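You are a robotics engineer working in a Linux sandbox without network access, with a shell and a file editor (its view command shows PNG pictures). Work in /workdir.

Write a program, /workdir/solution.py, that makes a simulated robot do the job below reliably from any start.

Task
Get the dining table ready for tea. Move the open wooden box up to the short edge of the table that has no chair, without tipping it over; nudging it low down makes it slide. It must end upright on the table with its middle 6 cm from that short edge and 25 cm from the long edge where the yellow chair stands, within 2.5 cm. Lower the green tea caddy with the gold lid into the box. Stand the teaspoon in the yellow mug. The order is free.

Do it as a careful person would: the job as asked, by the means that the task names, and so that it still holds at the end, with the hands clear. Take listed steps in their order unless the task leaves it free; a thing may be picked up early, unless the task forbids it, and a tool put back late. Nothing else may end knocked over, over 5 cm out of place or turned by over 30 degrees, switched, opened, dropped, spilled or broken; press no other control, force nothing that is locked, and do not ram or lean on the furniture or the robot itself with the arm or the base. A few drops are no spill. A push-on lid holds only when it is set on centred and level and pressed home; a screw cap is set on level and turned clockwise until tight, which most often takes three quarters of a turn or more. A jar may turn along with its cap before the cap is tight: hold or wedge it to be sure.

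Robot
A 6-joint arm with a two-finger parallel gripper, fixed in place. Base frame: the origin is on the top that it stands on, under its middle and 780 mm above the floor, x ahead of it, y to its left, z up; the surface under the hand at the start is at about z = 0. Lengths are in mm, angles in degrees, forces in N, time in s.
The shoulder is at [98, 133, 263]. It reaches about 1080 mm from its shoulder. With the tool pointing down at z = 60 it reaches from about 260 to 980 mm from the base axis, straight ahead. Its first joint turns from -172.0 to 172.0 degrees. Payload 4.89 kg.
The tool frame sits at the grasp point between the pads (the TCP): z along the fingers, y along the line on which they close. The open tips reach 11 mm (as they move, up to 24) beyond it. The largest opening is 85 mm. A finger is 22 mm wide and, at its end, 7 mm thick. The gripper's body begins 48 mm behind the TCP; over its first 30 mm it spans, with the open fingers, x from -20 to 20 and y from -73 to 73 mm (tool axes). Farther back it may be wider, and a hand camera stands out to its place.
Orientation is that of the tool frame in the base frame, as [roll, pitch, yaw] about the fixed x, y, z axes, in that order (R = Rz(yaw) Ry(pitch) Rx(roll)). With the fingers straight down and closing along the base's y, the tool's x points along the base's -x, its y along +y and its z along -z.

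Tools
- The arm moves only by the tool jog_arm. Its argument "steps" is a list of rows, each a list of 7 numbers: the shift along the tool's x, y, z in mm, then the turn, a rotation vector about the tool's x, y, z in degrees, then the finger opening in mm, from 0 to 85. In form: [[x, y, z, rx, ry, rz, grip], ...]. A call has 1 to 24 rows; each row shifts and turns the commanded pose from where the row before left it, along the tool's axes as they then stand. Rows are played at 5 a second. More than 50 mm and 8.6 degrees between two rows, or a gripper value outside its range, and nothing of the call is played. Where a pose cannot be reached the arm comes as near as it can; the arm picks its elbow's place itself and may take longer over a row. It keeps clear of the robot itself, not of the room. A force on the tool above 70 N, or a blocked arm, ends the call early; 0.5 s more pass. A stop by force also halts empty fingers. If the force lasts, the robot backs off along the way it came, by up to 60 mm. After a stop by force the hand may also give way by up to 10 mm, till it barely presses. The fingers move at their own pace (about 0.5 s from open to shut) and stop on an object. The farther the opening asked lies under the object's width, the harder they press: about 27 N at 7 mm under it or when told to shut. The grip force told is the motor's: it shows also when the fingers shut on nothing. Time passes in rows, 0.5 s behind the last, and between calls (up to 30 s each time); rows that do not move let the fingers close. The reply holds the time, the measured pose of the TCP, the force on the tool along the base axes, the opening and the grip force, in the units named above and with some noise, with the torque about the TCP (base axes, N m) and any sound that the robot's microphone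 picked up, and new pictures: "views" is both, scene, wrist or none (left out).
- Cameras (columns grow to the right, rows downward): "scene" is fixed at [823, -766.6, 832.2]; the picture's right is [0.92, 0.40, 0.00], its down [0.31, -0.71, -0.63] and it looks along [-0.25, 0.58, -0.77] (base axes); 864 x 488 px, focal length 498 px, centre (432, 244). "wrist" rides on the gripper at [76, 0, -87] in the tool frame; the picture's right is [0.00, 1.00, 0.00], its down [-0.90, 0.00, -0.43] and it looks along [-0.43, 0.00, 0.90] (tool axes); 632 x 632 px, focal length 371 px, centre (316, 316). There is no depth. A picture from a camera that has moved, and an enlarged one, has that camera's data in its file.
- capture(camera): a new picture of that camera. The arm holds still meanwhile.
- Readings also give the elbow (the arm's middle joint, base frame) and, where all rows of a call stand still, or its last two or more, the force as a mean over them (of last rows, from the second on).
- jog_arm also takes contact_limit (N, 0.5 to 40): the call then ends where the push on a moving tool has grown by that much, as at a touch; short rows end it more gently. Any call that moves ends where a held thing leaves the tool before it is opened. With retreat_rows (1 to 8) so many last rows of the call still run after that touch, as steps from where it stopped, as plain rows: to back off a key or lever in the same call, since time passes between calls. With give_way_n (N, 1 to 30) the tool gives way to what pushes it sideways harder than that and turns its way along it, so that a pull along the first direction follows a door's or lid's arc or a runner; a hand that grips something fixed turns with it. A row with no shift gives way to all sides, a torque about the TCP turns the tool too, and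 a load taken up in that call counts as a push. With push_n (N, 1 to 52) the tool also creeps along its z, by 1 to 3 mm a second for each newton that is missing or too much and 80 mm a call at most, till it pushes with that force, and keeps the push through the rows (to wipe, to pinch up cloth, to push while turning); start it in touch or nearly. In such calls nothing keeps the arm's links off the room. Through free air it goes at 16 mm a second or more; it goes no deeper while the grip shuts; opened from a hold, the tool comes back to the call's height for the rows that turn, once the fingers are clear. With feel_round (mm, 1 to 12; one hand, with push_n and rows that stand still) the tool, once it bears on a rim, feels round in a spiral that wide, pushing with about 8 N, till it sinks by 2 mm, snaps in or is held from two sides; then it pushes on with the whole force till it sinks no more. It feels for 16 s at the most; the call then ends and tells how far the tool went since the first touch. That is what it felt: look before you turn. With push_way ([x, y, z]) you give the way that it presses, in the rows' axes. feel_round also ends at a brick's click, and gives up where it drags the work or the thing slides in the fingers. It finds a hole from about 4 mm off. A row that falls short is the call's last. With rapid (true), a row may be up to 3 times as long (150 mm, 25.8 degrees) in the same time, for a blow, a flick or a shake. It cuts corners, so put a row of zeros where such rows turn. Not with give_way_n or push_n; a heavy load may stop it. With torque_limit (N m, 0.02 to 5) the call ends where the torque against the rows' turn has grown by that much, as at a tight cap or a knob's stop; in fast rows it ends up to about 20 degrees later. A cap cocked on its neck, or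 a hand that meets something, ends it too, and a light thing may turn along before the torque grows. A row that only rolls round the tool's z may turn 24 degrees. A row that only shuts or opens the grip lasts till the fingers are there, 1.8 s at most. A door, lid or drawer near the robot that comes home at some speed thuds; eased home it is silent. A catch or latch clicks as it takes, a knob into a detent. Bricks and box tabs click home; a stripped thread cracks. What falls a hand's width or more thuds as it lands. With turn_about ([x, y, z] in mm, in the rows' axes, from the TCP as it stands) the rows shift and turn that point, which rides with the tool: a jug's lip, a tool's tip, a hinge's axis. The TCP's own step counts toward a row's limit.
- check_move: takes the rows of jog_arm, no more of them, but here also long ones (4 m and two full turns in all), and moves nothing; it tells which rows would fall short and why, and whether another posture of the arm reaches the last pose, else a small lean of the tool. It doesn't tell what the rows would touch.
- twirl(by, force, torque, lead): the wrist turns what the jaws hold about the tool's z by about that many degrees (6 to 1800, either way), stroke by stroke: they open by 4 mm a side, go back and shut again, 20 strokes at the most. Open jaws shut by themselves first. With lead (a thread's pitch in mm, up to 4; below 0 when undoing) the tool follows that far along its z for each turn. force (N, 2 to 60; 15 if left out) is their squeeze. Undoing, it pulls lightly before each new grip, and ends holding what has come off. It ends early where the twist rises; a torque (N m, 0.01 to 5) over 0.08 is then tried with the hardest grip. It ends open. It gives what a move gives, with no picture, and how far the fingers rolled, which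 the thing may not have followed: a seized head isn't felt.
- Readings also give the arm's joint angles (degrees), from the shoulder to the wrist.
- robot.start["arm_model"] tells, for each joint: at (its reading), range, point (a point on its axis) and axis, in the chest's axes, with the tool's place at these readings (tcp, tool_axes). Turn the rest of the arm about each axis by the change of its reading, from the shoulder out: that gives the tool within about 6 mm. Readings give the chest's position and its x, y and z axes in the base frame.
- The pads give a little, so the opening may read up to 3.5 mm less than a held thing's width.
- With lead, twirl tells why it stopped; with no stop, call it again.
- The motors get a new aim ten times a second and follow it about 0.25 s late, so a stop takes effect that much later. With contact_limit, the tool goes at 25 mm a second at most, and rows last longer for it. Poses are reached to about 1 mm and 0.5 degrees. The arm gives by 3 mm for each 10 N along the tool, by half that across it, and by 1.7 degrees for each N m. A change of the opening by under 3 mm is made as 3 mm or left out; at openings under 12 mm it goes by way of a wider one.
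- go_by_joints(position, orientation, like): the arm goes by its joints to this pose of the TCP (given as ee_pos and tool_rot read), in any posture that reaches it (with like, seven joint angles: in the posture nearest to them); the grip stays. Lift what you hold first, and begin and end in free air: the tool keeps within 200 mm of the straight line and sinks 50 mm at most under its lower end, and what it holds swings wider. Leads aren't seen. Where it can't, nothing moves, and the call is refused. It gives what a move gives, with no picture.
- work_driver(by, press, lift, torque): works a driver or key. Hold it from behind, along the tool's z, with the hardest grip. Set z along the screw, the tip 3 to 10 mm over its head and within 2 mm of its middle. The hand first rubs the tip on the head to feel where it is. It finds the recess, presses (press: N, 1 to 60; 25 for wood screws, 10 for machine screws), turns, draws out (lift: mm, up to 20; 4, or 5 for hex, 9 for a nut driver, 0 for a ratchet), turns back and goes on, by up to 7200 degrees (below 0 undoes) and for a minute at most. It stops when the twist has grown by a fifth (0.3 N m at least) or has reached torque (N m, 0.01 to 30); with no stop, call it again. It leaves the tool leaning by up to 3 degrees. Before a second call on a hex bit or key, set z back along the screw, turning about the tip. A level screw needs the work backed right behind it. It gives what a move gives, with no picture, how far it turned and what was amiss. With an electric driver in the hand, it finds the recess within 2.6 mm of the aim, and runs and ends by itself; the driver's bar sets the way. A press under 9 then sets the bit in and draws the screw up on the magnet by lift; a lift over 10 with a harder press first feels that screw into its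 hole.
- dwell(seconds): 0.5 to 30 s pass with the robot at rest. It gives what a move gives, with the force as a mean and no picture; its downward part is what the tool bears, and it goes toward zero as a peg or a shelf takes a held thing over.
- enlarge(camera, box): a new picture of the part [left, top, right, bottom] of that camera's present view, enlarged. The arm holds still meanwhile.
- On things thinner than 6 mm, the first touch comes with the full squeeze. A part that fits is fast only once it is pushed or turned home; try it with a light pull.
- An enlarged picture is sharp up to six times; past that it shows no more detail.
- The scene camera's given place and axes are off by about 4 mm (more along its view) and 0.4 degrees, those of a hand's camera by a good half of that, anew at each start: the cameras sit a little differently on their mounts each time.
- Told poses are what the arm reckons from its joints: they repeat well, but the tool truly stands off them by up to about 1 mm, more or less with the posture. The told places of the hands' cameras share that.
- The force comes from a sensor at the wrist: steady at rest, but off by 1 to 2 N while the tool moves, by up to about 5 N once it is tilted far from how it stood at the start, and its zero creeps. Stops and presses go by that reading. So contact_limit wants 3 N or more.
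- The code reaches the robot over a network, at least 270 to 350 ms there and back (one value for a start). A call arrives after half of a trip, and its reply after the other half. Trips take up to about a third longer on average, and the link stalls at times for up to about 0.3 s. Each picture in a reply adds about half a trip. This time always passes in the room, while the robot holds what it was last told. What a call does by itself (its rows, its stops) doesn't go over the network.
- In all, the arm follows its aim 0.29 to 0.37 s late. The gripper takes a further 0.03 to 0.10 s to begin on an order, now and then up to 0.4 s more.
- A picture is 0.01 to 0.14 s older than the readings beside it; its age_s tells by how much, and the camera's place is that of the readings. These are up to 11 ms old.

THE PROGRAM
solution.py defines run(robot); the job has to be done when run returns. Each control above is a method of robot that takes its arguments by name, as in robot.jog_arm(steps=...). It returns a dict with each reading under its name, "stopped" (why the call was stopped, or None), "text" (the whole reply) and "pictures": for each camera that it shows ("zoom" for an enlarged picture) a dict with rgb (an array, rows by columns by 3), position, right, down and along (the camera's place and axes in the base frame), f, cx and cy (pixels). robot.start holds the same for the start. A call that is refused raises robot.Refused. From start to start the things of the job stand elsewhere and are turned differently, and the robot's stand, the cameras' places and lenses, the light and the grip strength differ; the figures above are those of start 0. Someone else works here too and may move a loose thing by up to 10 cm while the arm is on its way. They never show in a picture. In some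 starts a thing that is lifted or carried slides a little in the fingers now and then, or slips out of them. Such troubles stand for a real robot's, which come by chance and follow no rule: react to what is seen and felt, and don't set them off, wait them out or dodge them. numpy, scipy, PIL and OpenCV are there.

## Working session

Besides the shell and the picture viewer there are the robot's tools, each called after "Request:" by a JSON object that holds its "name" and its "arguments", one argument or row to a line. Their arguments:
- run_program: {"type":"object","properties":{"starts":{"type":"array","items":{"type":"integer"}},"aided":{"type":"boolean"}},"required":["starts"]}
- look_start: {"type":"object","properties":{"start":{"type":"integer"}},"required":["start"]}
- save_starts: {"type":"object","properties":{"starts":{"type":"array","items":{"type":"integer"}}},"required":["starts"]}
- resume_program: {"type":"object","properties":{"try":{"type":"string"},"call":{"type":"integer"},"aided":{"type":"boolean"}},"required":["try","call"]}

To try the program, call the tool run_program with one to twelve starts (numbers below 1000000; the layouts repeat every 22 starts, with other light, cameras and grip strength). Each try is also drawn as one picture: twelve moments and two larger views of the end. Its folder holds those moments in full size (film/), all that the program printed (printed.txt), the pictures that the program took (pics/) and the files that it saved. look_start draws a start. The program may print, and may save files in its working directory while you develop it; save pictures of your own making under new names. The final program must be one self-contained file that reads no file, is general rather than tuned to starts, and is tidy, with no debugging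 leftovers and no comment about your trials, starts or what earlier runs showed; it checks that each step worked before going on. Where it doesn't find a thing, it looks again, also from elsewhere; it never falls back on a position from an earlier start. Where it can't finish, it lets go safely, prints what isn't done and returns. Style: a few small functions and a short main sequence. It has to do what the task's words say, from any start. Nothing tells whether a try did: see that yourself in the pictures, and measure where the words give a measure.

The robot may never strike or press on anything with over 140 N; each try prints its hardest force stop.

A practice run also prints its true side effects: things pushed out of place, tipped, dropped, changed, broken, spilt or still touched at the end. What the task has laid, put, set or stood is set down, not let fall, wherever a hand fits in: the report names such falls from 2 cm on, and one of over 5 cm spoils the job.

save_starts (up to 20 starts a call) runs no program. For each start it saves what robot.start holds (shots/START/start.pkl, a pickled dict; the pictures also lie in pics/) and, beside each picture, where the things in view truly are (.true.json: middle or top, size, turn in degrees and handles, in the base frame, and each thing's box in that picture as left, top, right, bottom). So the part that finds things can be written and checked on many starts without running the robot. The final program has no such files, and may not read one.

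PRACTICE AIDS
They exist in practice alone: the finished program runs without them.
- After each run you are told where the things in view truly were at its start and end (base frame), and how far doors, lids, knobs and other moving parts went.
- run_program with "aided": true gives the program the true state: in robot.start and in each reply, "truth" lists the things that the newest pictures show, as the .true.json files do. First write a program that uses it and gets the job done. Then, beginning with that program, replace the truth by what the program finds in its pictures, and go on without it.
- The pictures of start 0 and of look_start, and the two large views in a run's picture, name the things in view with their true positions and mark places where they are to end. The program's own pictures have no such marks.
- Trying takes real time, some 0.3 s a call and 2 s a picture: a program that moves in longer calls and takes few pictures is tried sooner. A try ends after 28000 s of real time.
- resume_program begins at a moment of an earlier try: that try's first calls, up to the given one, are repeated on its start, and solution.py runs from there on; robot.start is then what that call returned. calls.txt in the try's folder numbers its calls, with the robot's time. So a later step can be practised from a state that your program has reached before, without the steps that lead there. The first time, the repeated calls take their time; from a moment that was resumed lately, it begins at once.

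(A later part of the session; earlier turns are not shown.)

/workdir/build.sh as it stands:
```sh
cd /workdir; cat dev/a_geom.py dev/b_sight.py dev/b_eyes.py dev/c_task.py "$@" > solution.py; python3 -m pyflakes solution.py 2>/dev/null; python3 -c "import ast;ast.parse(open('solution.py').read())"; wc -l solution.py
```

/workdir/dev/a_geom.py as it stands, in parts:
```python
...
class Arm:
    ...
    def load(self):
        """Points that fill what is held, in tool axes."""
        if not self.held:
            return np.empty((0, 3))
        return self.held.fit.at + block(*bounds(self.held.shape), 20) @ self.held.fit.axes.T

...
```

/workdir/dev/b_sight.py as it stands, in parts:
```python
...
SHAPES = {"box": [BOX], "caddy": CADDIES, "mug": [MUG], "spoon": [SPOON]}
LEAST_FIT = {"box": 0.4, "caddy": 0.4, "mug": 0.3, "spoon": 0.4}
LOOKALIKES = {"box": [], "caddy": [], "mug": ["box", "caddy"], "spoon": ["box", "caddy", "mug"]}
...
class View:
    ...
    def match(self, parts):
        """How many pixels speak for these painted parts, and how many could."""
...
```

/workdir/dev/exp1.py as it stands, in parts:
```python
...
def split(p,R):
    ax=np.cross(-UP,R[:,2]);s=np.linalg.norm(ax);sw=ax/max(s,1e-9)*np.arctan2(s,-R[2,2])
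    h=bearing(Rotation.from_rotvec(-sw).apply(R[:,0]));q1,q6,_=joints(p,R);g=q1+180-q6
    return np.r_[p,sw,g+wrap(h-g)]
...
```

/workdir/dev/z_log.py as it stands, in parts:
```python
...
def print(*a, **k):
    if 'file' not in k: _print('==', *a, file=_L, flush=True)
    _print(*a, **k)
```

```bash
cd /workdir && sed -i 's/"mug": 0.3, "spoon": 0.4}/"mug": 0.25, "spoon": 0.4}/' dev/b_sight.py && sh build.sh && grep -n "LEAST_FIT =" solution.py && tail -5 solution.py && cp solution.py final_v1.py
```

```text
1104 solution.py
360:LEAST_FIT = {"box": 0.4, "caddy": 0.4, "mug": 0.25, "spoon": 0.4}
            attempt(eyes.survey)
        undone = [words for words, _, is_done in STEPS if not is_done(eyes)]
        if not undone:
            break
    print("Not done: " + "; ".join(undone) if undone else "The table is ready for tea.")
```

Request:
{"name": "run_program", "arguments": {
  "starts": [1000,1001,1002,1003,1004,1005,1006,1007,1008,1009,1010,1011]
}}

```text
start 1000: the program ran to its end; ended at 211 s after 92 calls; force stops 0; side effects: none; picture: runs/042_start1000/film.png
truly, at the start (base frame, mm): wooden tea box middle [687.0, -481.0, 43.0], turned -45.0 degrees; dining table top [329.0, 39.0, 0.0], turned -46.0 degrees; green tea caddy middle [306.0, -540.0, 48.0], turned 70.0 degrees; teaspoon middle [701.0, -275.0, 6.0], turned 103.0 degrees; yellow mug middle [848.0, -98.0, 46.0], turned -45.0 degrees; coaster middle [298.0, 19.0, 4.0], turned -45.0 degrees
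truly, at the end (base frame, mm): wooden tea box middle [608.0, -589.0, 43.0], turned -47.0 degrees; dining table top [329.0, 39.0, 0.0], turned -46.0 degrees; green tea caddy middle [608.0, -585.0, 54.0], turned 43.0 degrees; teaspoon middle [857.0, -84.0, 67.0], turned 84.0 degrees; yellow mug middle [848.0, -98.0, 46.0], turned -45.0 degrees; green tea caddy lid middle [609.0, -586.0, 106.0], turned to -0.0 degrees (shut 0.0, open 110.0)
truly, parts that move: green tea caddy lid turns from 0 (shut) to 110 (open) degrees: -0 at the start, -0 to -0 on the way, -0 at the end
The table is ready for tea.

start 1001: the program ran to its end; ended at 218 s after 86 calls; force stops 0; side effects: none; picture: runs/042_start1001/film.png
truly, at the start (base frame, mm): wooden tea box middle [649.0, -273.0, 43.0], turned -45.0 degrees; dining table top [364.0, 74.0, 0.0], turned -46.0 degrees; green tea caddy middle [456.0, -292.0, 48.0], turned 116.0 degrees; teaspoon middle [794.0, -385.0, 6.0], turned -127.0 degrees; yellow mug middle [883.0, -62.0, 46.0], turned -45.0 degrees; green tea caddy lid middle [457.0, -291.0, 100.0], turned to -0.0 degrees (shut 0.0, open 110.0)
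truly, at the end (base frame, mm): wooden tea box middle [643.0, -544.0, 43.0], turned -46.0 degrees; dining table top [364.0, 74.0, 0.0], turned -46.0 degrees; green tea caddy middle [643.0, -542.0, 54.0], turned 44.0 degrees; teaspoon middle [888.0, -49.0, 65.0], turned 70.0 degrees; yellow mug middle [883.0, -62.0, 46.0], turned -45.0 degrees; green tea caddy lid middle [643.0, -542.0, 106.0], turned to -0.0 degrees (shut 0.0, open 110.0)
truly, parts that move: green tea caddy lid turns from 0 (shut) to 110 (open) degrees: -0 at the start, -0 to -0 on the way, -0 at the end
The table is ready for tea.

start 1002: the program ran to its end; ended at 208 s after 86 calls; force stops 0; side effects: none; picture: runs/042_start1002/film.png
truly, at the start (base frame, mm): wooden tea box middle [697.0, -374.0, 43.0], turned -45.0 degrees; dining table top [329.0, 110.0, 0.0], turned -46.0 degrees; green tea caddy middle [393.0, -230.0, 48.0], turned -32.0 degrees; teaspoon middle [927.0, -167.0, 6.0], turned -102.0 degrees; yellow mug middle [848.0, -27.0, 46.0], turned -45.0 degrees; green tea caddy lid middle [392.0, -230.0, 100.0], turned to -0.0 degrees (shut 0.0, open 110.0)
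truly, at the end (base frame, mm): wooden tea box middle [609.0, -514.0, 43.0], turned -46.0 degrees; dining table top [329.0, 110.0, 0.0], turned -46.0 degrees; green tea caddy middle [611.0, -511.0, 54.0], turned 44.0 degrees; teaspoon middle [852.0, -11.0, 66.0], turned 46.0 degrees; yellow mug middle [848.0, -27.0, 46.0], turned -45.0 degrees; green tea caddy lid middle [612.0, -511.0, 106.0], turned to -0.0 degrees (shut 0.0, open 110.0)
truly, parts that move: green tea caddy lid turns from 0 (shut) to 110 (open) degrees: -0 at the start, -0 to -0 on the way, -0 at the end
The table is ready for tea.

start 1003: the program ran to its end; ended at 259 s after 105 calls; force stops 0; side effects: none; picture: runs/042_start1003/film.png
truly, at the start (base frame, mm): wooden tea box middle [534.0, -590.0, 43.0], turned -45.0 degrees; dining table top [364.0, 74.0, 0.0], turned -46.0 degrees; green tea caddy middle [432.0, -499.0, 48.0], turned 124.0 degrees; teaspoon middle [645.0, -191.0, 6.0], turned 177.0 degrees; yellow mug middle [883.0, -62.0, 46.0], turned -45.0 degrees; green tea caddy lid middle [432.0, -499.0, 100.0], turned to -0.0 degrees (shut 0.0, open 110.0)
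truly, at the end (base frame, mm): wooden tea box middle [642.0, -550.0, 43.0], turned -47.0 degrees; dining table top [364.0, 74.0, 0.0], turned -46.0 degrees; green tea caddy middle [642.0, -551.0, 54.0], turned -137.0 degrees; teaspoon middle [887.0, -52.0, 64.0], turned 81.0 degrees; yellow mug middle [883.0, -62.0, 46.0], turned -45.0 degrees; green tea caddy lid middle [641.0, -551.0, 106.0], turned to -0.0 degrees (shut 0.0, open 110.0)
truly, parts that move: green tea caddy lid turns from 0 (shut) to 110 (open) degrees: -0 at the start, -0 to -0 on the way, -0 at the end
The table is ready for tea.

start 1004: the program ran to its end; ended at 272 s after 112 calls; force stops 0; side effects: none; picture: runs/042_start1004/film.png
truly, at the start (base frame, mm): wooden tea box middle [536.0, -387.0, 43.0], turned -45.0 degrees; dining table top [364.0, 4.0, 0.0], turned -46.0 degrees; green tea caddy middle [490.0, -712.0, 48.0], turned -88.0 degrees; teaspoon middle [638.0, -122.0, 6.0], turned 59.0 degrees; yellow mug middle [883.0, -133.0, 46.0], turned -45.0 degrees; green tea caddy lid middle [490.0, -712.0, 100.0], turned to -0.0 degrees (shut 0.0, open 110.0)
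truly, at the end (base frame, mm): wooden tea box middle [640.0, -622.0, 43.0], turned -46.0 degrees; dining table top [364.0, 4.0, 0.0], turned -46.0 degrees; green tea caddy middle [638.0, -622.0, 54.0], turned -136.0 degrees; teaspoon middle [888.0, -123.0, 65.0], turned 97.0 degrees; yellow mug middle [883.0, -133.0, 46.0], turned -45.0 degrees; green tea caddy lid middle [637.0, -622.0, 106.0], turned to -0.0 degrees (shut 0.0, open 110.0)
truly, parts that move: green tea caddy lid turns from 0 (shut) to 110 (open) degrees: -0 at the start, -0 to 0.7 on the way, -0 at the end
Trouble: the spoon slipped out of the fingers.
The table is ready for tea.

start 1005: the program ran to its end; ended at 220 s after 86 calls; force stops 0; side effects: none; picture: runs/042_start1005/film.png
truly, at the start (base frame, mm): wooden tea box middle [539.0, -153.0, 43.0], turned -45.0 degrees; dining table top [329.0, 110.0, 0.0], turned -46.0 degrees; green tea caddy middle [292.0, -472.0, 48.0], turned -76.0 degrees; teaspoon middle [853.0, -306.0, 6.0], turned -49.0 degrees; yellow mug middle [848.0, -27.0, 46.0], turned -45.0 degrees; green tea caddy lid middle [291.0, -473.0, 100.0], turned to -0.0 degrees (shut 0.0, open 110.0)
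truly, at the end (base frame, mm): wooden tea box middle [606.0, -515.0, 43.0], turned -47.0 degrees; dining table top [329.0, 110.0, 0.0], turned -46.0 degrees; green tea caddy middle [603.0, -511.0, 54.0], turned 43.0 degrees; teaspoon middle [852.0, -16.0, 65.0], turned 73.0 degrees; yellow mug middle [848.0, -27.0, 46.0], turned -45.0 degrees; green tea caddy lid middle [604.0, -511.0, 106.0], turned to -0.0 degrees (shut 0.0, open 110.0)
truly, parts that move: green tea caddy lid turns from 0 (shut) to 110 (open) degrees: -0 at the start, -0 to -0 on the way, -0 at the end
The table is ready for tea.

start 1006: the program ran to its end; ended at 198 s after 84 calls; force stops 0; side effects: none; picture: runs/042_start1006/film.png
truly, at the start (base frame, mm): wooden tea box middle [616.0, -399.0, 43.0], turned -45.0 degrees; dining table top [293.0, 4.0, 0.0], turned -46.0 degrees; green tea caddy middle [264.0, -613.0, 48.0], turned -159.0 degrees; teaspoon middle [551.0, -212.0, 6.0], turned 32.0 degrees; yellow mug middle [812.0, -133.0, 46.0], turned -45.0 degrees; green tea caddy lid middle [264.0, -612.0, 100.0], turned to -0.0 degrees (shut 0.0, open 110.0)
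truly, at the end (base frame, mm): wooden tea box middle [572.0, -620.0, 43.0], turned -47.0 degrees; dining table top [293.0, 4.0, 0.0], turned -46.0 degrees; green tea caddy middle [572.0, -619.0, 54.0], turned -137.0 degrees; teaspoon middle [815.0, -123.0, 65.0], turned 122.0 degrees; yellow mug middle [812.0, -133.0, 46.0], turned -45.0 degrees; green tea caddy lid middle [571.0, -619.0, 106.0], turned to -0.0 degrees (shut 0.0, open 110.0)
truly, parts that move: green tea caddy lid turns from 0 (shut) to 110 (open) degrees: -0 at the start, -0 to -0 on the way, -0 at the end
The table is ready for tea.

start 1007: the program ran to its end; ended at 181 s after 77 calls; force stops 0; side effects: none; picture: runs/042_start1007/film.png
truly, at the start (base frame, mm): wooden tea box middle [745.0, -408.0, 43.0], turned -45.0 degrees; dining table top [293.0, 74.0, 0.0], turned -46.0 degrees; green tea caddy middle [293.0, -566.0, 48.0], turned -118.0 degrees; teaspoon middle [512.0, -219.0, 6.0], turned 149.0 degrees; yellow mug middle [812.0, -62.0, 46.0], turned -45.0 degrees; coaster middle [262.0, 55.0, 4.0], turned -45.0 degrees
truly, at the end (base frame, mm): wooden tea box middle [573.0, -555.0, 43.0], turned -47.0 degrees; dining table top [293.0, 74.0, 0.0], turned -46.0 degrees; green tea caddy middle [573.0, -553.0, 54.0], turned -137.0 degrees; teaspoon middle [817.0, -49.0, 65.0], turned 71.0 degrees; yellow mug middle [812.0, -62.0, 46.0], turned -45.0 degrees; green tea caddy lid middle [573.0, -552.0, 106.0], turned to -0.0 degrees (shut 0.0, open 110.0)
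truly, parts that move: green tea caddy lid turns from 0 (shut) to 110 (open) degrees: -0 at the start, -0 to -0 on the way, -0 at the end
The table is ready for tea.

start 1008: the program ran to its end; ended at 214 s after 93 calls; force stops 0; side effects: none; picture: runs/042_start1008/film.png
truly, at the start (base frame, mm): wooden tea box middle [555.0, -485.0, 43.0], turned -45.0 degrees; dining table top [364.0, 74.0, 0.0], turned -46.0 degrees; green tea caddy middle [447.0, -270.0, 48.0], turned 38.0 degrees; teaspoon middle [743.0, -284.0, 6.0], turned -142.0 degrees; yellow mug middle [883.0, -62.0, 46.0], turned -45.0 degrees; green tea caddy lid middle [448.0, -270.0, 100.0], turned to -0.0 degrees (shut 0.0, open 110.0)
truly, at the end (base frame, mm): wooden tea box middle [638.0, -552.0, 43.0], turned -47.0 degrees; dining table top [364.0, 74.0, 0.0], turned -46.0 degrees; green tea caddy middle [640.0, -552.0, 54.0], turned 44.0 degrees; teaspoon middle [889.0, -51.0, 66.0], turned 72.0 degrees; yellow mug middle [883.0, -62.0, 46.0], turned -45.0 degrees; green tea caddy lid middle [641.0, -553.0, 106.0], turned to -0.0 degrees (shut 0.0, open 110.0)
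truly, parts that move: green tea caddy lid turns from 0 (shut) to 110 (open) degrees: -0 at the start, -0 to -0 on the way, -0 at the end
The table is ready for tea.

start 1009: the program ran to its end; ended at 190 s after 84 calls; force stops 0; side effects: none; picture: runs/042_start1009/film.png
truly, at the start (base frame, mm): wooden tea box middle [582.0, -532.0, 43.0], turned -45.0 degrees; dining table top [293.0, 4.0, 0.0], turned -47.0 degrees; green tea caddy middle [480.0, -453.0, 48.0], turned 53.0 degrees; teaspoon middle [567.0, -343.0, 6.0], turned 114.0 degrees; yellow mug middle [812.0, -133.0, 46.0], turned -45.0 degrees
truly, at the end (base frame, mm): wooden tea box middle [574.0, -619.0, 43.0], turned -46.0 degrees; dining table top [293.0, 4.0, 0.0], turned -47.0 degrees; green tea caddy middle [574.0, -615.0, 54.0], turned 43.0 degrees; teaspoon middle [816.0, -121.0, 64.0], turned 79.0 degrees; yellow mug middle [812.0, -133.0, 46.0], turned -45.0 degrees; green tea caddy lid middle [574.0, -615.0, 106.0], turned to -0.0 degrees (shut 0.0, open 110.0)
truly, parts that move: green tea caddy lid turns from 0 (shut) to 110 (open) degrees: -0 at the start, -0 to -0 on the way, -0 at the end
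The table is ready for tea.

start 1010: the program ran to its end; ended at 206 s after 85 calls; force stops 0; side effects: none; picture: runs/042_start1010/film.png
truly, at the start (base frame, mm): wooden tea box middle [517.0, -256.0, 43.0], turned -45.0 degrees; dining table top [329.0, 39.0, 0.0], turned -46.0 degrees; green tea caddy middle [395.0, -663.0, 48.0], turned -132.0 degrees; teaspoon middle [827.0, -303.0, 6.0], turned -6.0 degrees; yellow mug middle [848.0, -98.0, 46.0], turned -45.0 degrees; green tea caddy lid middle [394.0, -663.0, 100.0], turned to -0.0 degrees (shut 0.0, open 110.0)
truly, at the end (base frame, mm): wooden tea box middle [605.0, -589.0, 43.0], turned -46.0 degrees; dining table top [329.0, 39.0, 0.0], turned -46.0 degrees; green tea caddy middle [603.0, -587.0, 54.0], turned -136.0 degrees; teaspoon middle [851.0, -87.0, 64.0], turned 83.0 degrees; yellow mug middle [848.0, -98.0, 46.0], turned -45.0 degrees; green tea caddy lid middle [602.0, -587.0, 106.0], turned to -0.0 degrees (shut 0.0, open 110.0)
truly, parts that move: green tea caddy lid turns from 0 (shut) to 110 (open) degrees: -0 at the start, -0 to -0 on the way, -0 at the end
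The table is ready for tea.

start 1011: the program ran to its end; ended at 636 s after 250 calls; force stops 0; side effects: none; picture: runs/042_start1011/film.png
truly, at the start (base frame, mm): wooden tea box middle [857.0, -435.0, 43.0], turned -45.0 degrees; dining table top [399.0, 39.0, 0.0], turned -46.0 degrees; green tea caddy middle [362.0, -570.0, 48.0], turned -121.0 degrees; teaspoon middle [762.0, -260.0, 6.0], turned 101.0 degrees; yellow mug middle [918.0, -98.0, 46.0], turned -45.0 degrees; green tea caddy lid middle [361.0, -570.0, 100.0], turned to -0.0 degrees (shut 0.0, open 110.0)
truly, at the end (base frame, mm): wooden tea box middle [682.0, -589.0, 43.0], turned -44.0 degrees; dining table top [399.0, 39.0, 0.0], turned -46.0 degrees; green tea caddy middle [682.0, -589.0, 54.0], turned -134.0 degrees; teaspoon middle [923.0, -86.0, 65.0], turned 84.0 degrees; yellow mug middle [918.0, -98.0, 46.0], turned -45.0 degrees; green tea caddy lid middle [681.0, -589.0, 106.0], turned to -0.0 degrees (shut 0.0, open 110.0)
truly, parts that move: green tea caddy lid turns from 0 (shut) to 110 (open) degrees: -0 at the start, -0 to 40.2 on the way, -0 at the end
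Trouble: the spoon slipped out of the fingers.
Trouble: there is no room to lower the caddy into the box.
Trouble: the caddy slipped out of the fingers.
Trouble: the caddy has slid in the fingers.
Trouble: the caddy has slid in the fingers.
The table is ready for tea.
```

View /workdir/runs/042_start1011/film.png

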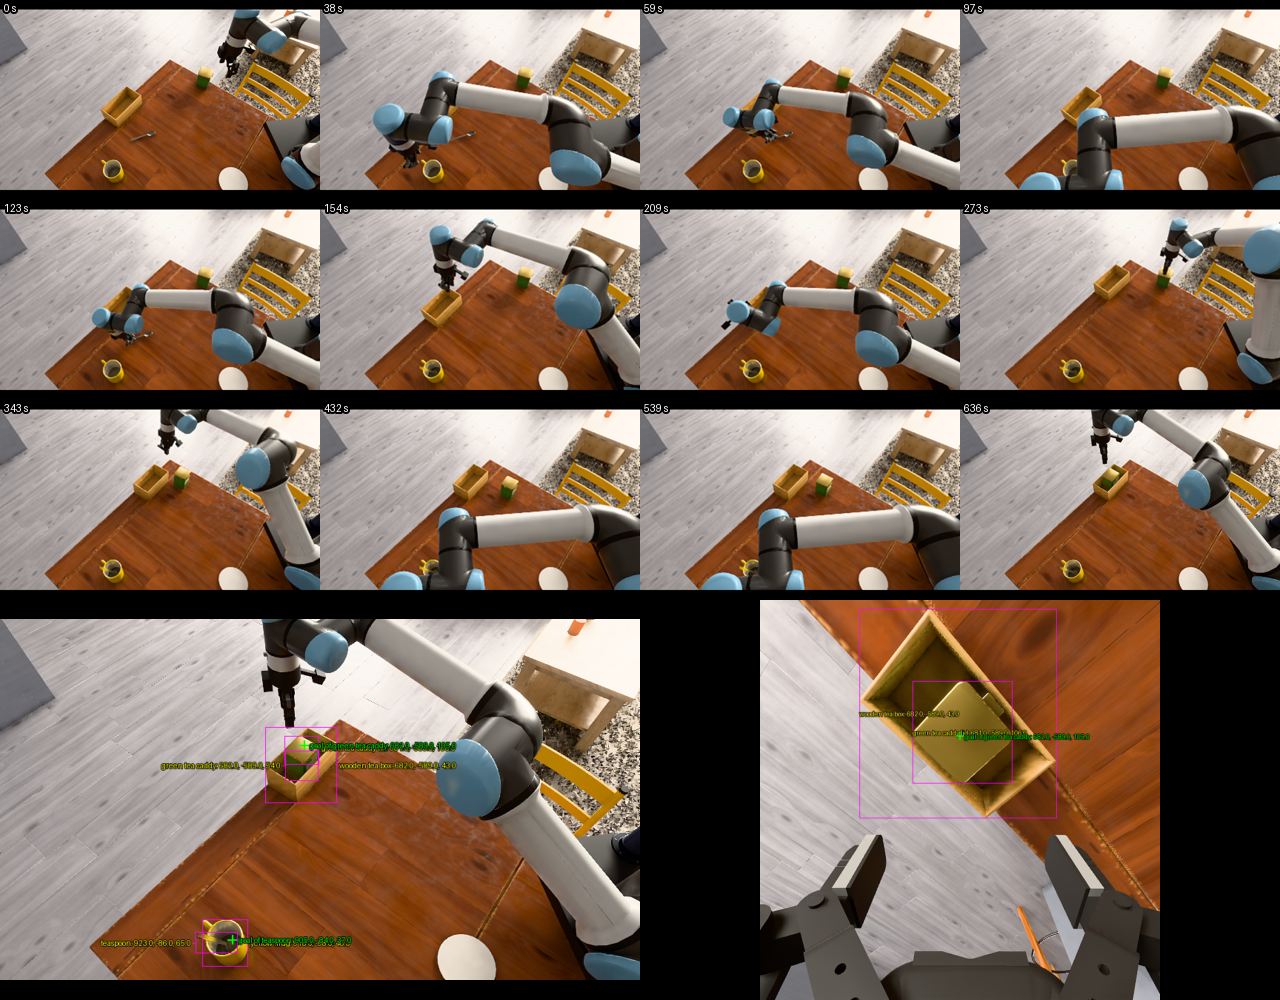

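```bash
cd /workdir && python3 -c "
import json,glob
f=sorted(glob.glob('shots/0/pics/*scene*.true.json'))[0]
for t in (lambda d: d if isinstance(d,list) else d.get('things',d))(json.load(open(f))): print(t)
" | cut -c1-260; ls runs/042_start1011; grep -n "thud\|heard" runs/042_start10*/calls.txt | head; head -5 runs/042_start1011/calls.txt
```

```text
{'name': 'wooden tea box', 'centre': [588.0, -522.0, 43.0], 'size': [110.0, 200.0, 85.0], 'yaw': -45.0, 'tilt': 0, 'foot_top_z': [0.0, 85.0], 'box': [285, 343, 428, 468]}
{'name': 'dining table', 'top': [329.0, 39.0, 0.0], 'size': [1320.0, 900.0], 'yaw': -47.0}
{'name': 'green tea caddy', 'centre': [473.0, -334.0, 48.0], 'size': [72.0, 72.0, 95.0], 'yaw': 128.0, 'tilt': 0, 'foot_top_z': [0.0, 95.0], 'box': [332, 287, 376, 321]}
{'name': 'teaspoon', 'centre': [839.0, -362.0, 6.0], 'size': [27.0, 134.0, 12.0], 'yaw': 162.0, 'tilt': 0, 'foot_top_z': [0.0, 12.0], 'box': [508, 359, 555, 416]}
{'name': 'yellow mug', 'centre': [848.0, -98.0, 46.0], 'size': [117.0, 78.0, 92.0], 'yaw': -45.0, 'tilt': 0, 'foot_top_z': [0.0, 92.0], 'handles': [[884.0, -134.0, 52.0]], 'box': [549, 225, 599, 288]}
{'name': 'green tea caddy lid', 'centre': [473.0, -334.0, 100.0], 'moves': 'turns', 'axis': [0.61, -0.79, 0.0], 'pivot': [443.0, -358.0, 96.0], 'now': -0.0, 'shut_open': [0.0, 110.0], 'box': [326, 253, 375, 295]}
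{'name': 'coaster', 'centre': [298.0, 19.0, 4.0], 'size': [132.0, 132.0, 7.0], 'yaw': -45.0, 'tilt': 0, 'foot_top_z': [0.0, 7.0], 'box': [335, 148, 389, 186]}
calls.txt
film
film.png
pics
printed.txt
solution.py
1 3.3 s jog_arm
2 3.8 s capture
3 7.3 s jog_arm
4 7.7 s capture
5 11.2 s jog_arm
```

```bash
cd /workdir && python3 - <<'E'
import glob,re,pickle,numpy as np
n={'spoon':0,'caddy':0}
for f in sorted(glob.glob('runs/0*/log.txt')):
    L=open(f).read().splitlines()
    for i,l in enumerate(L):
        m=re.match(r'== Trouble: the (\w+) slipped out',l)
        if not m: continue
        vs=[x for x in L[i:] if re.match(r'v\d+ survey',x)][:5]
        if len(vs)<5: continue
        T=pickle.load(open(f[:-7]+vs[-1].split()[0]+'.pkl','rb'))['truth']
        if not T: continue
        n[m.group(1)]+=1
        c=lambda k:np.array(T[k]['centre'])
        if m.group(1)=='spoon':
            d=np.hypot(*(c('teaspoon')-c('yellow mug'))[:2]); z=c('teaspoon')[2]
            if z>12 or z<0 or d<70: print(f[5:-8],'spoon',c('teaspoon'),round(d),T['teaspoon']['tilt'])
        else:
            d=np.hypot(*(c('green tea caddy')-c('wooden tea box'))[:2]); z=c('green tea caddy')[2]
            if d<100 or z>52 or z<30: print(f[5:-8],'caddy',c('green tea caddy'),round(d),T['green tea caddy']['tilt'])
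print(n)
E
```

```text
{'spoon': 13, 'caddy': 17}
```

Request:
{"name": "run_program", "arguments": {
  "starts": [1012,1013,1014,1015,1016,1017,1018,1019,1020,1021,1022,1023]
}}

```text
start 1012: the program ran to its end; ended at 233 s after 105 calls; force stops 0; side effects: none; picture: runs/043_start1012/film.png
truly, at the start (base frame, mm): wooden tea box middle [589.0, -522.0, 43.0], turned -45.0 degrees; dining table top [329.0, 39.0, 0.0], turned -46.0 degrees; green tea caddy middle [473.0, -334.0, 48.0], turned 128.0 degrees; teaspoon middle [839.0, -362.0, 6.0], turned 162.0 degrees; yellow mug middle [848.0, -98.0, 46.0], turned -45.0 degrees; green tea caddy lid middle [474.0, -334.0, 100.0], turned to -0.0 degrees (shut 0.0, open 110.0)
truly, at the end (base frame, mm): wooden tea box middle [609.0, -586.0, 43.0], turned -47.0 degrees; dining table top [329.0, 39.0, 0.0], turned -46.0 degrees; green tea caddy middle [613.0, -586.0, 54.0], turned -136.0 degrees; teaspoon middle [856.0, -85.0, 66.0], turned 83.0 degrees; yellow mug middle [848.0, -98.0, 46.0], turned -45.0 degrees; green tea caddy lid middle [613.0, -586.0, 106.0], turned to -0.0 degrees (shut 0.0, open 110.0)
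truly, parts that move: green tea caddy lid turns from 0 (shut) to 110 (open) degrees: -0 at the start, -0 to -0 on the way, -0 at the end
Trouble: there is no room to push the box.
The table is ready for tea.

start 1013: the program ran to its end; ended at 410 s after 171 calls; force stops 0; side effects: none; picture: runs/043_start1013/film.png
truly, at the start (base frame, mm): wooden tea box middle [589.0, -498.0, 43.0], turned -45.0 degrees; dining table top [258.0, 39.0, 0.0], turned -46.0 degrees; green tea caddy middle [308.0, -474.0, 48.0], turned 19.0 degrees; teaspoon middle [506.0, -343.0, 6.0], turned 75.0 degrees; yellow mug middle [777.0, -98.0, 46.0], turned -45.0 degrees
truly, at the end (base frame, mm): wooden tea box middle [537.0, -591.0, 43.0], turned -47.0 degrees; green tea caddy middle [538.0, -592.0, 54.0], turned -136.0 degrees; teaspoon middle [789.0, -86.0, 68.0], turned 83.0 degrees; yellow mug middle [777.0, -98.0, 46.0], turned -45.0 degrees; green tea caddy lid middle [538.0, -592.0, 106.0], turned to -0.0 degrees (shut 0.0, open 110.0)
truly, parts that move: green tea caddy lid turns from 0 (shut) to 110 (open) degrees: -0 at the start, -0 to 16.1 on the way, -0 at the end
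Trouble: the caddy slipped out of the fingers.
Trouble: the caddy slipped out of the fingers.
The table is ready for tea.

start 1014: the program ran to its end; ended at 195 s after 85 calls; force stops 0; side effects: none; picture: runs/043_start1014/film.png
truly, at the start (base frame, mm): wooden tea box middle [625.0, -470.0, 43.0], turned -45.0 degrees; dining table top [293.0, 74.0, 0.0], turned -47.0 degrees; green tea caddy middle [385.0, -479.0, 48.0], turned -128.0 degrees; teaspoon middle [782.0, -315.0, 6.0], turned -173.0 degrees; yellow mug middle [812.0, -63.0, 46.0], turned -45.0 degrees; green tea caddy lid middle [384.0, -479.0, 100.0], turned to -0.0 degrees (shut 0.0, open 110.0)
truly, at the end (base frame, mm): wooden tea box middle [570.0, -551.0, 43.0], turned -47.0 degrees; dining table top [293.0, 74.0, 0.0], turned -47.0 degrees; green tea caddy middle [569.0, -547.0, 54.0], turned -136.0 degrees; yellow mug middle [812.0, -63.0, 46.0], turned -45.0 degrees; green tea caddy lid middle [568.0, -547.0, 106.0], turned to -0.0 degrees (shut 0.0, open 110.0)
truly, parts that move: green tea caddy lid turns from 0 (shut) to 110 (open) degrees: -0 at the start, -0 to -0 on the way, -0 at the end
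The table is ready for tea.

start 1015: the program ran to its end; ended at 329 s after 144 calls; force stops 0; side effects: none; picture: runs/043_start1015/film.png
truly, at the start (base frame, mm): wooden tea box middle [461.0, -544.0, 43.0], turned -45.0 degrees; dining table top [293.0, 74.0, 0.0], turned -46.0 degrees; green tea caddy middle [301.0, -496.0, 48.0], turned -10.0 degrees; teaspoon middle [590.0, -274.0, 6.0], turned -66.0 degrees; yellow mug middle [812.0, -62.0, 46.0], turned -45.0 degrees; green tea caddy lid middle [301.0, -497.0, 100.0], turned to -0.0 degrees (shut 0.0, open 110.0)
truly, at the end (base frame, mm): wooden tea box middle [570.0, -547.0, 43.0], turned -47.0 degrees; dining table top [293.0, 74.0, 0.0], turned -46.0 degrees; green tea caddy middle [566.0, -545.0, 54.0], turned 44.0 degrees; teaspoon middle [817.0, -51.0, 65.0], turned 82.0 degrees; yellow mug middle [812.0, -62.0, 46.0], turned -45.0 degrees; green tea caddy lid middle [567.0, -545.0, 106.0], turned to -0.0 degrees (shut 0.0, open 110.0)
truly, parts that move: green tea caddy lid turns from 0 (shut) to 110 (open) degrees: -0 at the start, -0 to -0 on the way, -0 at the end
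Trouble: the spoon slipped out of the fingers.
Trouble: the spoon slipped out of the fingers.
The table is ready for tea.

start 1016: the program ran to its end; ended at 204 s after 86 calls; force stops 0; side effects: none; picture: runs/043_start1016/film.png
truly, at the start (base frame, mm): wooden tea box middle [619.0, -409.0, 43.0], turned -45.0 degrees; dining table top [329.0, 39.0, 0.0], turned -46.0 degrees; green tea caddy middle [360.0, -572.0, 48.0], turned -145.0 degrees; teaspoon middle [883.0, -324.0, 6.0], turned -114.0 degrees; yellow mug middle [848.0, -98.0, 46.0], turned -45.0 degrees
truly, at the end (base frame, mm): wooden tea box middle [604.0, -587.0, 43.0], turned -47.0 degrees; dining table top [329.0, 39.0, 0.0], turned -46.0 degrees; green tea caddy middle [605.0, -587.0, 54.0], turned -137.0 degrees; teaspoon middle [853.0, -86.0, 65.0], turned 83.0 degrees; yellow mug middle [848.0, -98.0, 46.0], turned -45.0 degrees; green tea caddy lid middle [604.0, -587.0, 106.0], turned to -0.0 degrees (shut 0.0, open 110.0)
truly, parts that move: green tea caddy lid turns from 0 (shut) to 110 (open) degrees: -0 at the start, -0 to -0 on the way, -0 at the end
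The table is ready for tea.

start 1017: the program ran to its end; ended at 204 s after 84 calls; force stops 0; side effects: none; picture: runs/043_start1017/film.png
truly, at the start (base frame, mm): wooden tea box middle [503.0, -295.0, 43.0], turned -45.0 degrees; dining table top [329.0, 110.0, 0.0], turned -46.0 degrees; green tea caddy middle [416.0, -566.0, 48.0], turned 75.0 degrees; teaspoon middle [762.0, -290.0, 6.0], turned 144.0 degrees; yellow mug middle [848.0, -27.0, 46.0], turned -45.0 degrees
truly, at the end (base frame, mm): wooden tea box middle [604.0, -516.0, 43.0], turned -46.0 degrees; dining table top [329.0, 110.0, 0.0], turned -46.0 degrees; green tea caddy middle [601.0, -515.0, 54.0], turned 43.0 degrees; teaspoon middle [842.0, -15.0, 59.0], turned 86.0 degrees; yellow mug middle [848.0, -27.0, 46.0], turned -45.0 degrees; green tea caddy lid middle [601.0, -515.0, 106.0], turned to -0.0 degrees (shut 0.0, open 110.0)
truly, parts that move: green tea caddy lid turns from 0 (shut) to 110 (open) degrees: -0 at the start, -0 to 0.8 on the way, -0 at the end
The table is ready for tea.

start 1018: the program ran to its end; ended at 204 s after 84 calls; force stops 0; side effects: none; picture: runs/043_start1018/film.png
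truly, at the start (base frame, mm): wooden tea box middle [493.0, -579.0, 43.0], turned -45.0 degrees; dining table top [364.0, 4.0, 0.0], turned -46.0 degrees; green tea caddy middle [311.0, -589.0, 48.0], turned 150.0 degrees; teaspoon middle [729.0, -425.0, 6.0], turned 94.0 degrees; yellow mug middle [883.0, -133.0, 46.0], turned -45.0 degrees; green tea caddy lid middle [311.0, -588.0, 100.0], turned to -0.0 degrees (shut 0.0, open 110.0)
truly, at the end (base frame, mm): wooden tea box middle [641.0, -622.0, 43.0], turned -47.0 degrees; dining table top [364.0, 4.0, 0.0], turned -46.0 degrees; green tea caddy middle [642.0, -620.0, 54.0], turned -137.0 degrees; teaspoon middle [886.0, -120.0, 63.0], turned 83.0 degrees; yellow mug middle [883.0, -133.0, 46.0], turned -45.0 degrees; green tea caddy lid middle [642.0, -620.0, 106.0], turned to -0.0 degrees (shut 0.0, open 110.0)
truly, parts that move: green tea caddy lid turns from 0 (shut) to 110 (open) degrees: -0 at the start, -0 to 1.2 on the way, -0 at the end
The table is ready for tea.

start 1019: the program ran to its end; ended at 196 s after 85 calls; force stops 0; side effects: none; picture: runs/043_start1019/film.png
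truly, at the start (base frame, mm): wooden tea box middle [644.0, -526.0, 43.0], turned -45.0 degrees; dining table top [329.0, 39.0, 0.0], turned -46.0 degrees; green tea caddy middle [343.0, -549.0, 48.0], turned -86.0 degrees; teaspoon middle [733.0, -288.0, 6.0], turned -17.0 degrees; yellow mug middle [848.0, -98.0, 46.0], turned -45.0 degrees; green tea caddy lid middle [343.0, -550.0, 100.0], turned to -0.0 degrees (shut 0.0, open 110.0)
truly, at the end (base frame, mm): wooden tea box middle [608.0, -583.0, 43.0], turned -47.0 degrees; dining table top [329.0, 39.0, 0.0], turned -46.0 degrees; green tea caddy middle [608.0, -579.0, 54.0], turned -137.0 degrees; teaspoon middle [851.0, -85.0, 64.0], turned 84.0 degrees; yellow mug middle [848.0, -98.0, 46.0], turned -45.0 degrees; green tea caddy lid middle [607.0, -579.0, 106.0], turned to -0.0 degrees (shut 0.0, open 110.0)
truly, parts that move: green tea caddy lid turns from 0 (shut) to 110 (open) degrees: -0 at the start, -0 to -0 on the way, -0 at the end
The table is ready for tea.

start 1020: the program ran to its end; ended at 213 s after 90 calls; force stops 0; side effects: none; picture: runs/043_start1020/film.png
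truly, at the start (base frame, mm): wooden tea box middle [651.0, -325.0, 43.0], turned -45.0 degrees; dining table top [293.0, 74.0, 0.0], turned -46.0 degrees; green tea caddy middle [382.0, -376.0, 48.0], turned -102.0 degrees; teaspoon middle [963.0, -139.0, 6.0], turned -41.0 degrees; yellow mug middle [812.0, -62.0, 46.0], turned -45.0 degrees; coaster middle [262.0, 55.0, 4.0], turned -45.0 degrees
truly, at the end (base frame, mm): wooden tea box middle [570.0, -552.0, 43.0], turned -47.0 degrees; dining table top [293.0, 74.0, 0.0], turned -46.0 degrees; green tea caddy middle [569.0, -549.0, 54.0], turned -136.0 degrees; teaspoon middle [814.0, -49.0, 63.0], turned 78.0 degrees; yellow mug middle [812.0, -62.0, 46.0], turned -45.0 degrees; green tea caddy lid middle [569.0, -549.0, 106.0], turned to -0.0 degrees (shut 0.0, open 110.0)
truly, parts that move: green tea caddy lid turns from 0 (shut) to 110 (open) degrees: -0 at the start, -0 to -0 on the way, -0 at the end
The table is ready for tea.

start 1021: the program ran to its end; ended at 172 s after 75 calls; force stops 0; side effects: none; picture: runs/043_start1021/film.png
truly, at the start (base frame, mm): wooden tea box middle [524.0, -431.0, 43.0], turned -45.0 degrees; dining table top [364.0, 74.0, 0.0], turned -47.0 degrees; green tea caddy middle [394.0, -541.0, 48.0], turned -121.0 degrees; teaspoon middle [584.0, -164.0, 6.0], turned 20.0 degrees; yellow mug middle [883.0, -63.0, 46.0], turned -45.0 degrees; green tea caddy lid middle [393.0, -541.0, 100.0], turned to -0.0 degrees (shut 0.0, open 110.0)
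truly, at the end (base frame, mm): wooden tea box middle [641.0, -548.0, 43.0], turned -46.0 degrees; dining table top [364.0, 74.0, 0.0], turned -47.0 degrees; green tea caddy middle [639.0, -548.0, 54.0], turned -137.0 degrees; teaspoon middle [884.0, -49.0, 63.0], turned 68.0 degrees; yellow mug middle [883.0, -63.0, 46.0], turned -45.0 degrees; green tea caddy lid middle [638.0, -548.0, 106.0], turned to -0.0 degrees (shut 0.0, open 110.0)
truly, parts that move: green tea caddy lid turns from 0 (shut) to 110 (open) degrees: -0 at the start, -0 to -0 on the way, -0 at the end
The table is ready for tea.

start 1022: the program ran to its end; ended at 197 s after 84 calls; force stops 0; side effects: none; picture: runs/043_start1022/film.png
truly, at the start (base frame, mm): wooden tea box middle [687.0, -481.0, 43.0], turned -45.0 degrees; dining table top [329.0, 39.0, 0.0], turned -46.0 degrees; green tea caddy middle [306.0, -540.0, 48.0], turned 70.0 degrees; teaspoon middle [701.0, -275.0, 6.0], turned 103.0 degrees; yellow mug middle [848.0, -98.0, 46.0], turned -45.0 degrees; green tea caddy lid middle [306.0, -540.0, 100.0], turned to -0.0 degrees (shut 0.0, open 110.0)
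truly, at the end (base frame, mm): wooden tea box middle [609.0, -586.0, 43.0], turned -46.0 degrees; dining table top [329.0, 39.0, 0.0], turned -46.0 degrees; green tea caddy middle [608.0, -582.0, 54.0], turned 44.0 degrees; teaspoon middle [852.0, -84.0, 64.0], turned 84.0 degrees; yellow mug middle [848.0, -98.0, 46.0], turned -45.0 degrees; green tea caddy lid middle [609.0, -582.0, 106.0], turned to -0.0 degrees (shut 0.0, open 110.0)
truly, parts that move: green tea caddy lid turns from 0 (shut) to 110 (open) degrees: -0 at the start, -0 to -0 on the way, -0 at the end
The table is ready for tea.

start 1023: the program ran to its end; ended at 235 s after 92 calls; force stops 0; side effects: none; picture: runs/043_start1023/film.png
truly, at the start (base frame, mm): wooden tea box middle [649.0, -273.0, 43.0], turned -45.0 degrees; dining table top [364.0, 74.0, 0.0], turned -46.0 degrees; green tea caddy middle [456.0, -292.0, 48.0], turned 116.0 degrees; teaspoon middle [794.0, -385.0, 6.0], turned -127.0 degrees; yellow mug middle [883.0, -62.0, 46.0], turned -45.0 degrees; green tea caddy lid middle [457.0, -291.0, 100.0], turned to -0.0 degrees (shut 0.0, open 110.0); coaster middle [333.0, 55.0, 4.0], turned -45.0 degrees
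truly, at the end (base frame, mm): wooden tea box middle [643.0, -555.0, 43.0], turned -46.0 degrees; dining table top [364.0, 74.0, 0.0], turned -46.0 degrees; green tea caddy middle [640.0, -553.0, 54.0], turned 43.0 degrees; teaspoon middle [887.0, -50.0, 64.0], turned 82.0 degrees; yellow mug middle [883.0, -62.0, 46.0], turned -45.0 degrees; green tea caddy lid middle [641.0, -553.0, 106.0], turned to -0.0 degrees (shut 0.0, open 110.0)
truly, parts that move: green tea caddy lid turns from 0 (shut) to 110 (open) degrees: -0 at the start, -0 to -0 on the way, -0 at the end
The table is ready for tea.
```

```bash
cd /workdir && ls runs/043_start1014/pics | tail -8; ls runs/043_start1014/film; python3 - <<'E'
import cv2,glob,numpy as np
fs=sorted(glob.glob('runs/043_start1014/pics/*wrist.png'))[-3:]
cv2.imwrite('/tmp/m.png',np.hstack([cv2.resize(cv2.imread(f),(480,480),interpolation=cv2.INTER_AREA) for f in fs]))
E
```

```text
101_wrist.json
101_wrist.png
104_wrist.json
104_wrist.png
106_wrist.json
106_wrist.png
108_wrist.json
108_wrist.png
00_0s.png
01_14s.png
02_41s.png
03_62s.png
04_76s.png
05_90s.png
06_101s.png
07_115s.png
08_129s.png
09_156s.png
10_176s.png
11_195s.png
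```

View /tmp/m.png

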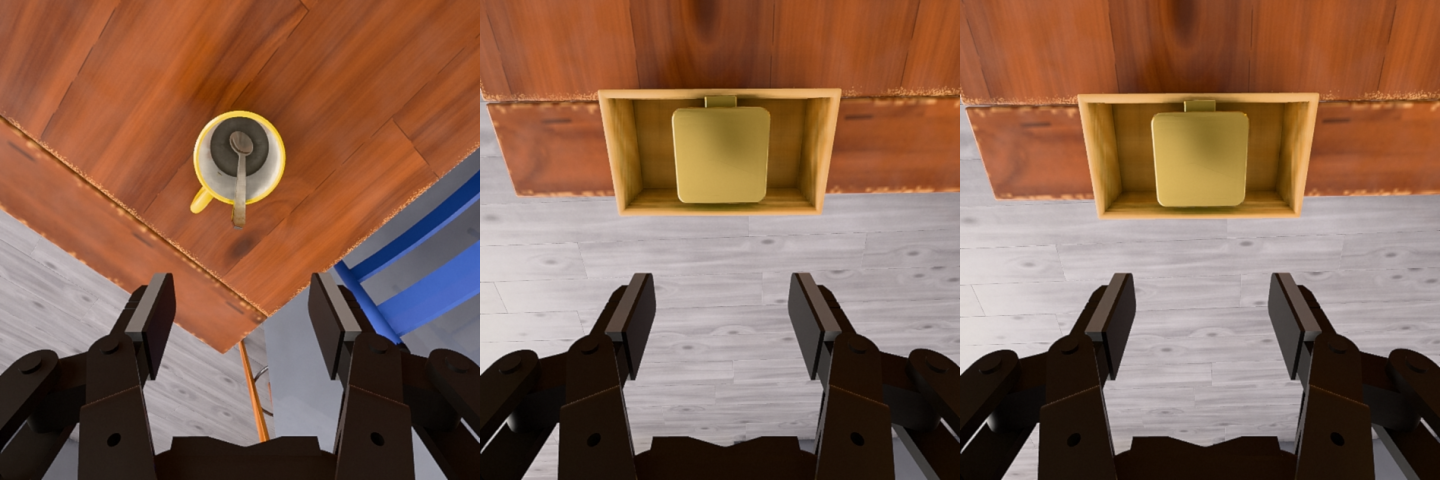

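```bash
cd /workdir && python3 - <<'E'
import cv2,glob,numpy as np,json
fs=sorted(glob.glob('runs/043_start1012/pics/*wrist.png'))
print(len(fs))
ims=[]
for f in fs[12:]:
    im=cv2.resize(cv2.imread(f),(260,260),interpolation=cv2.INTER_AREA)
    cv2.putText(im,f.split('/')[-1][:3],(4,14),0,.5,(255,255,255),1); ims.append(im)
while len(ims)%6: ims.append(ims[0]*0)
cv2.imwrite('/tmp/m.png',np.vstack([np.hstack(ims[i:i+6]) for i in range(0,len(ims),6)]))
E
```

```text
38
```

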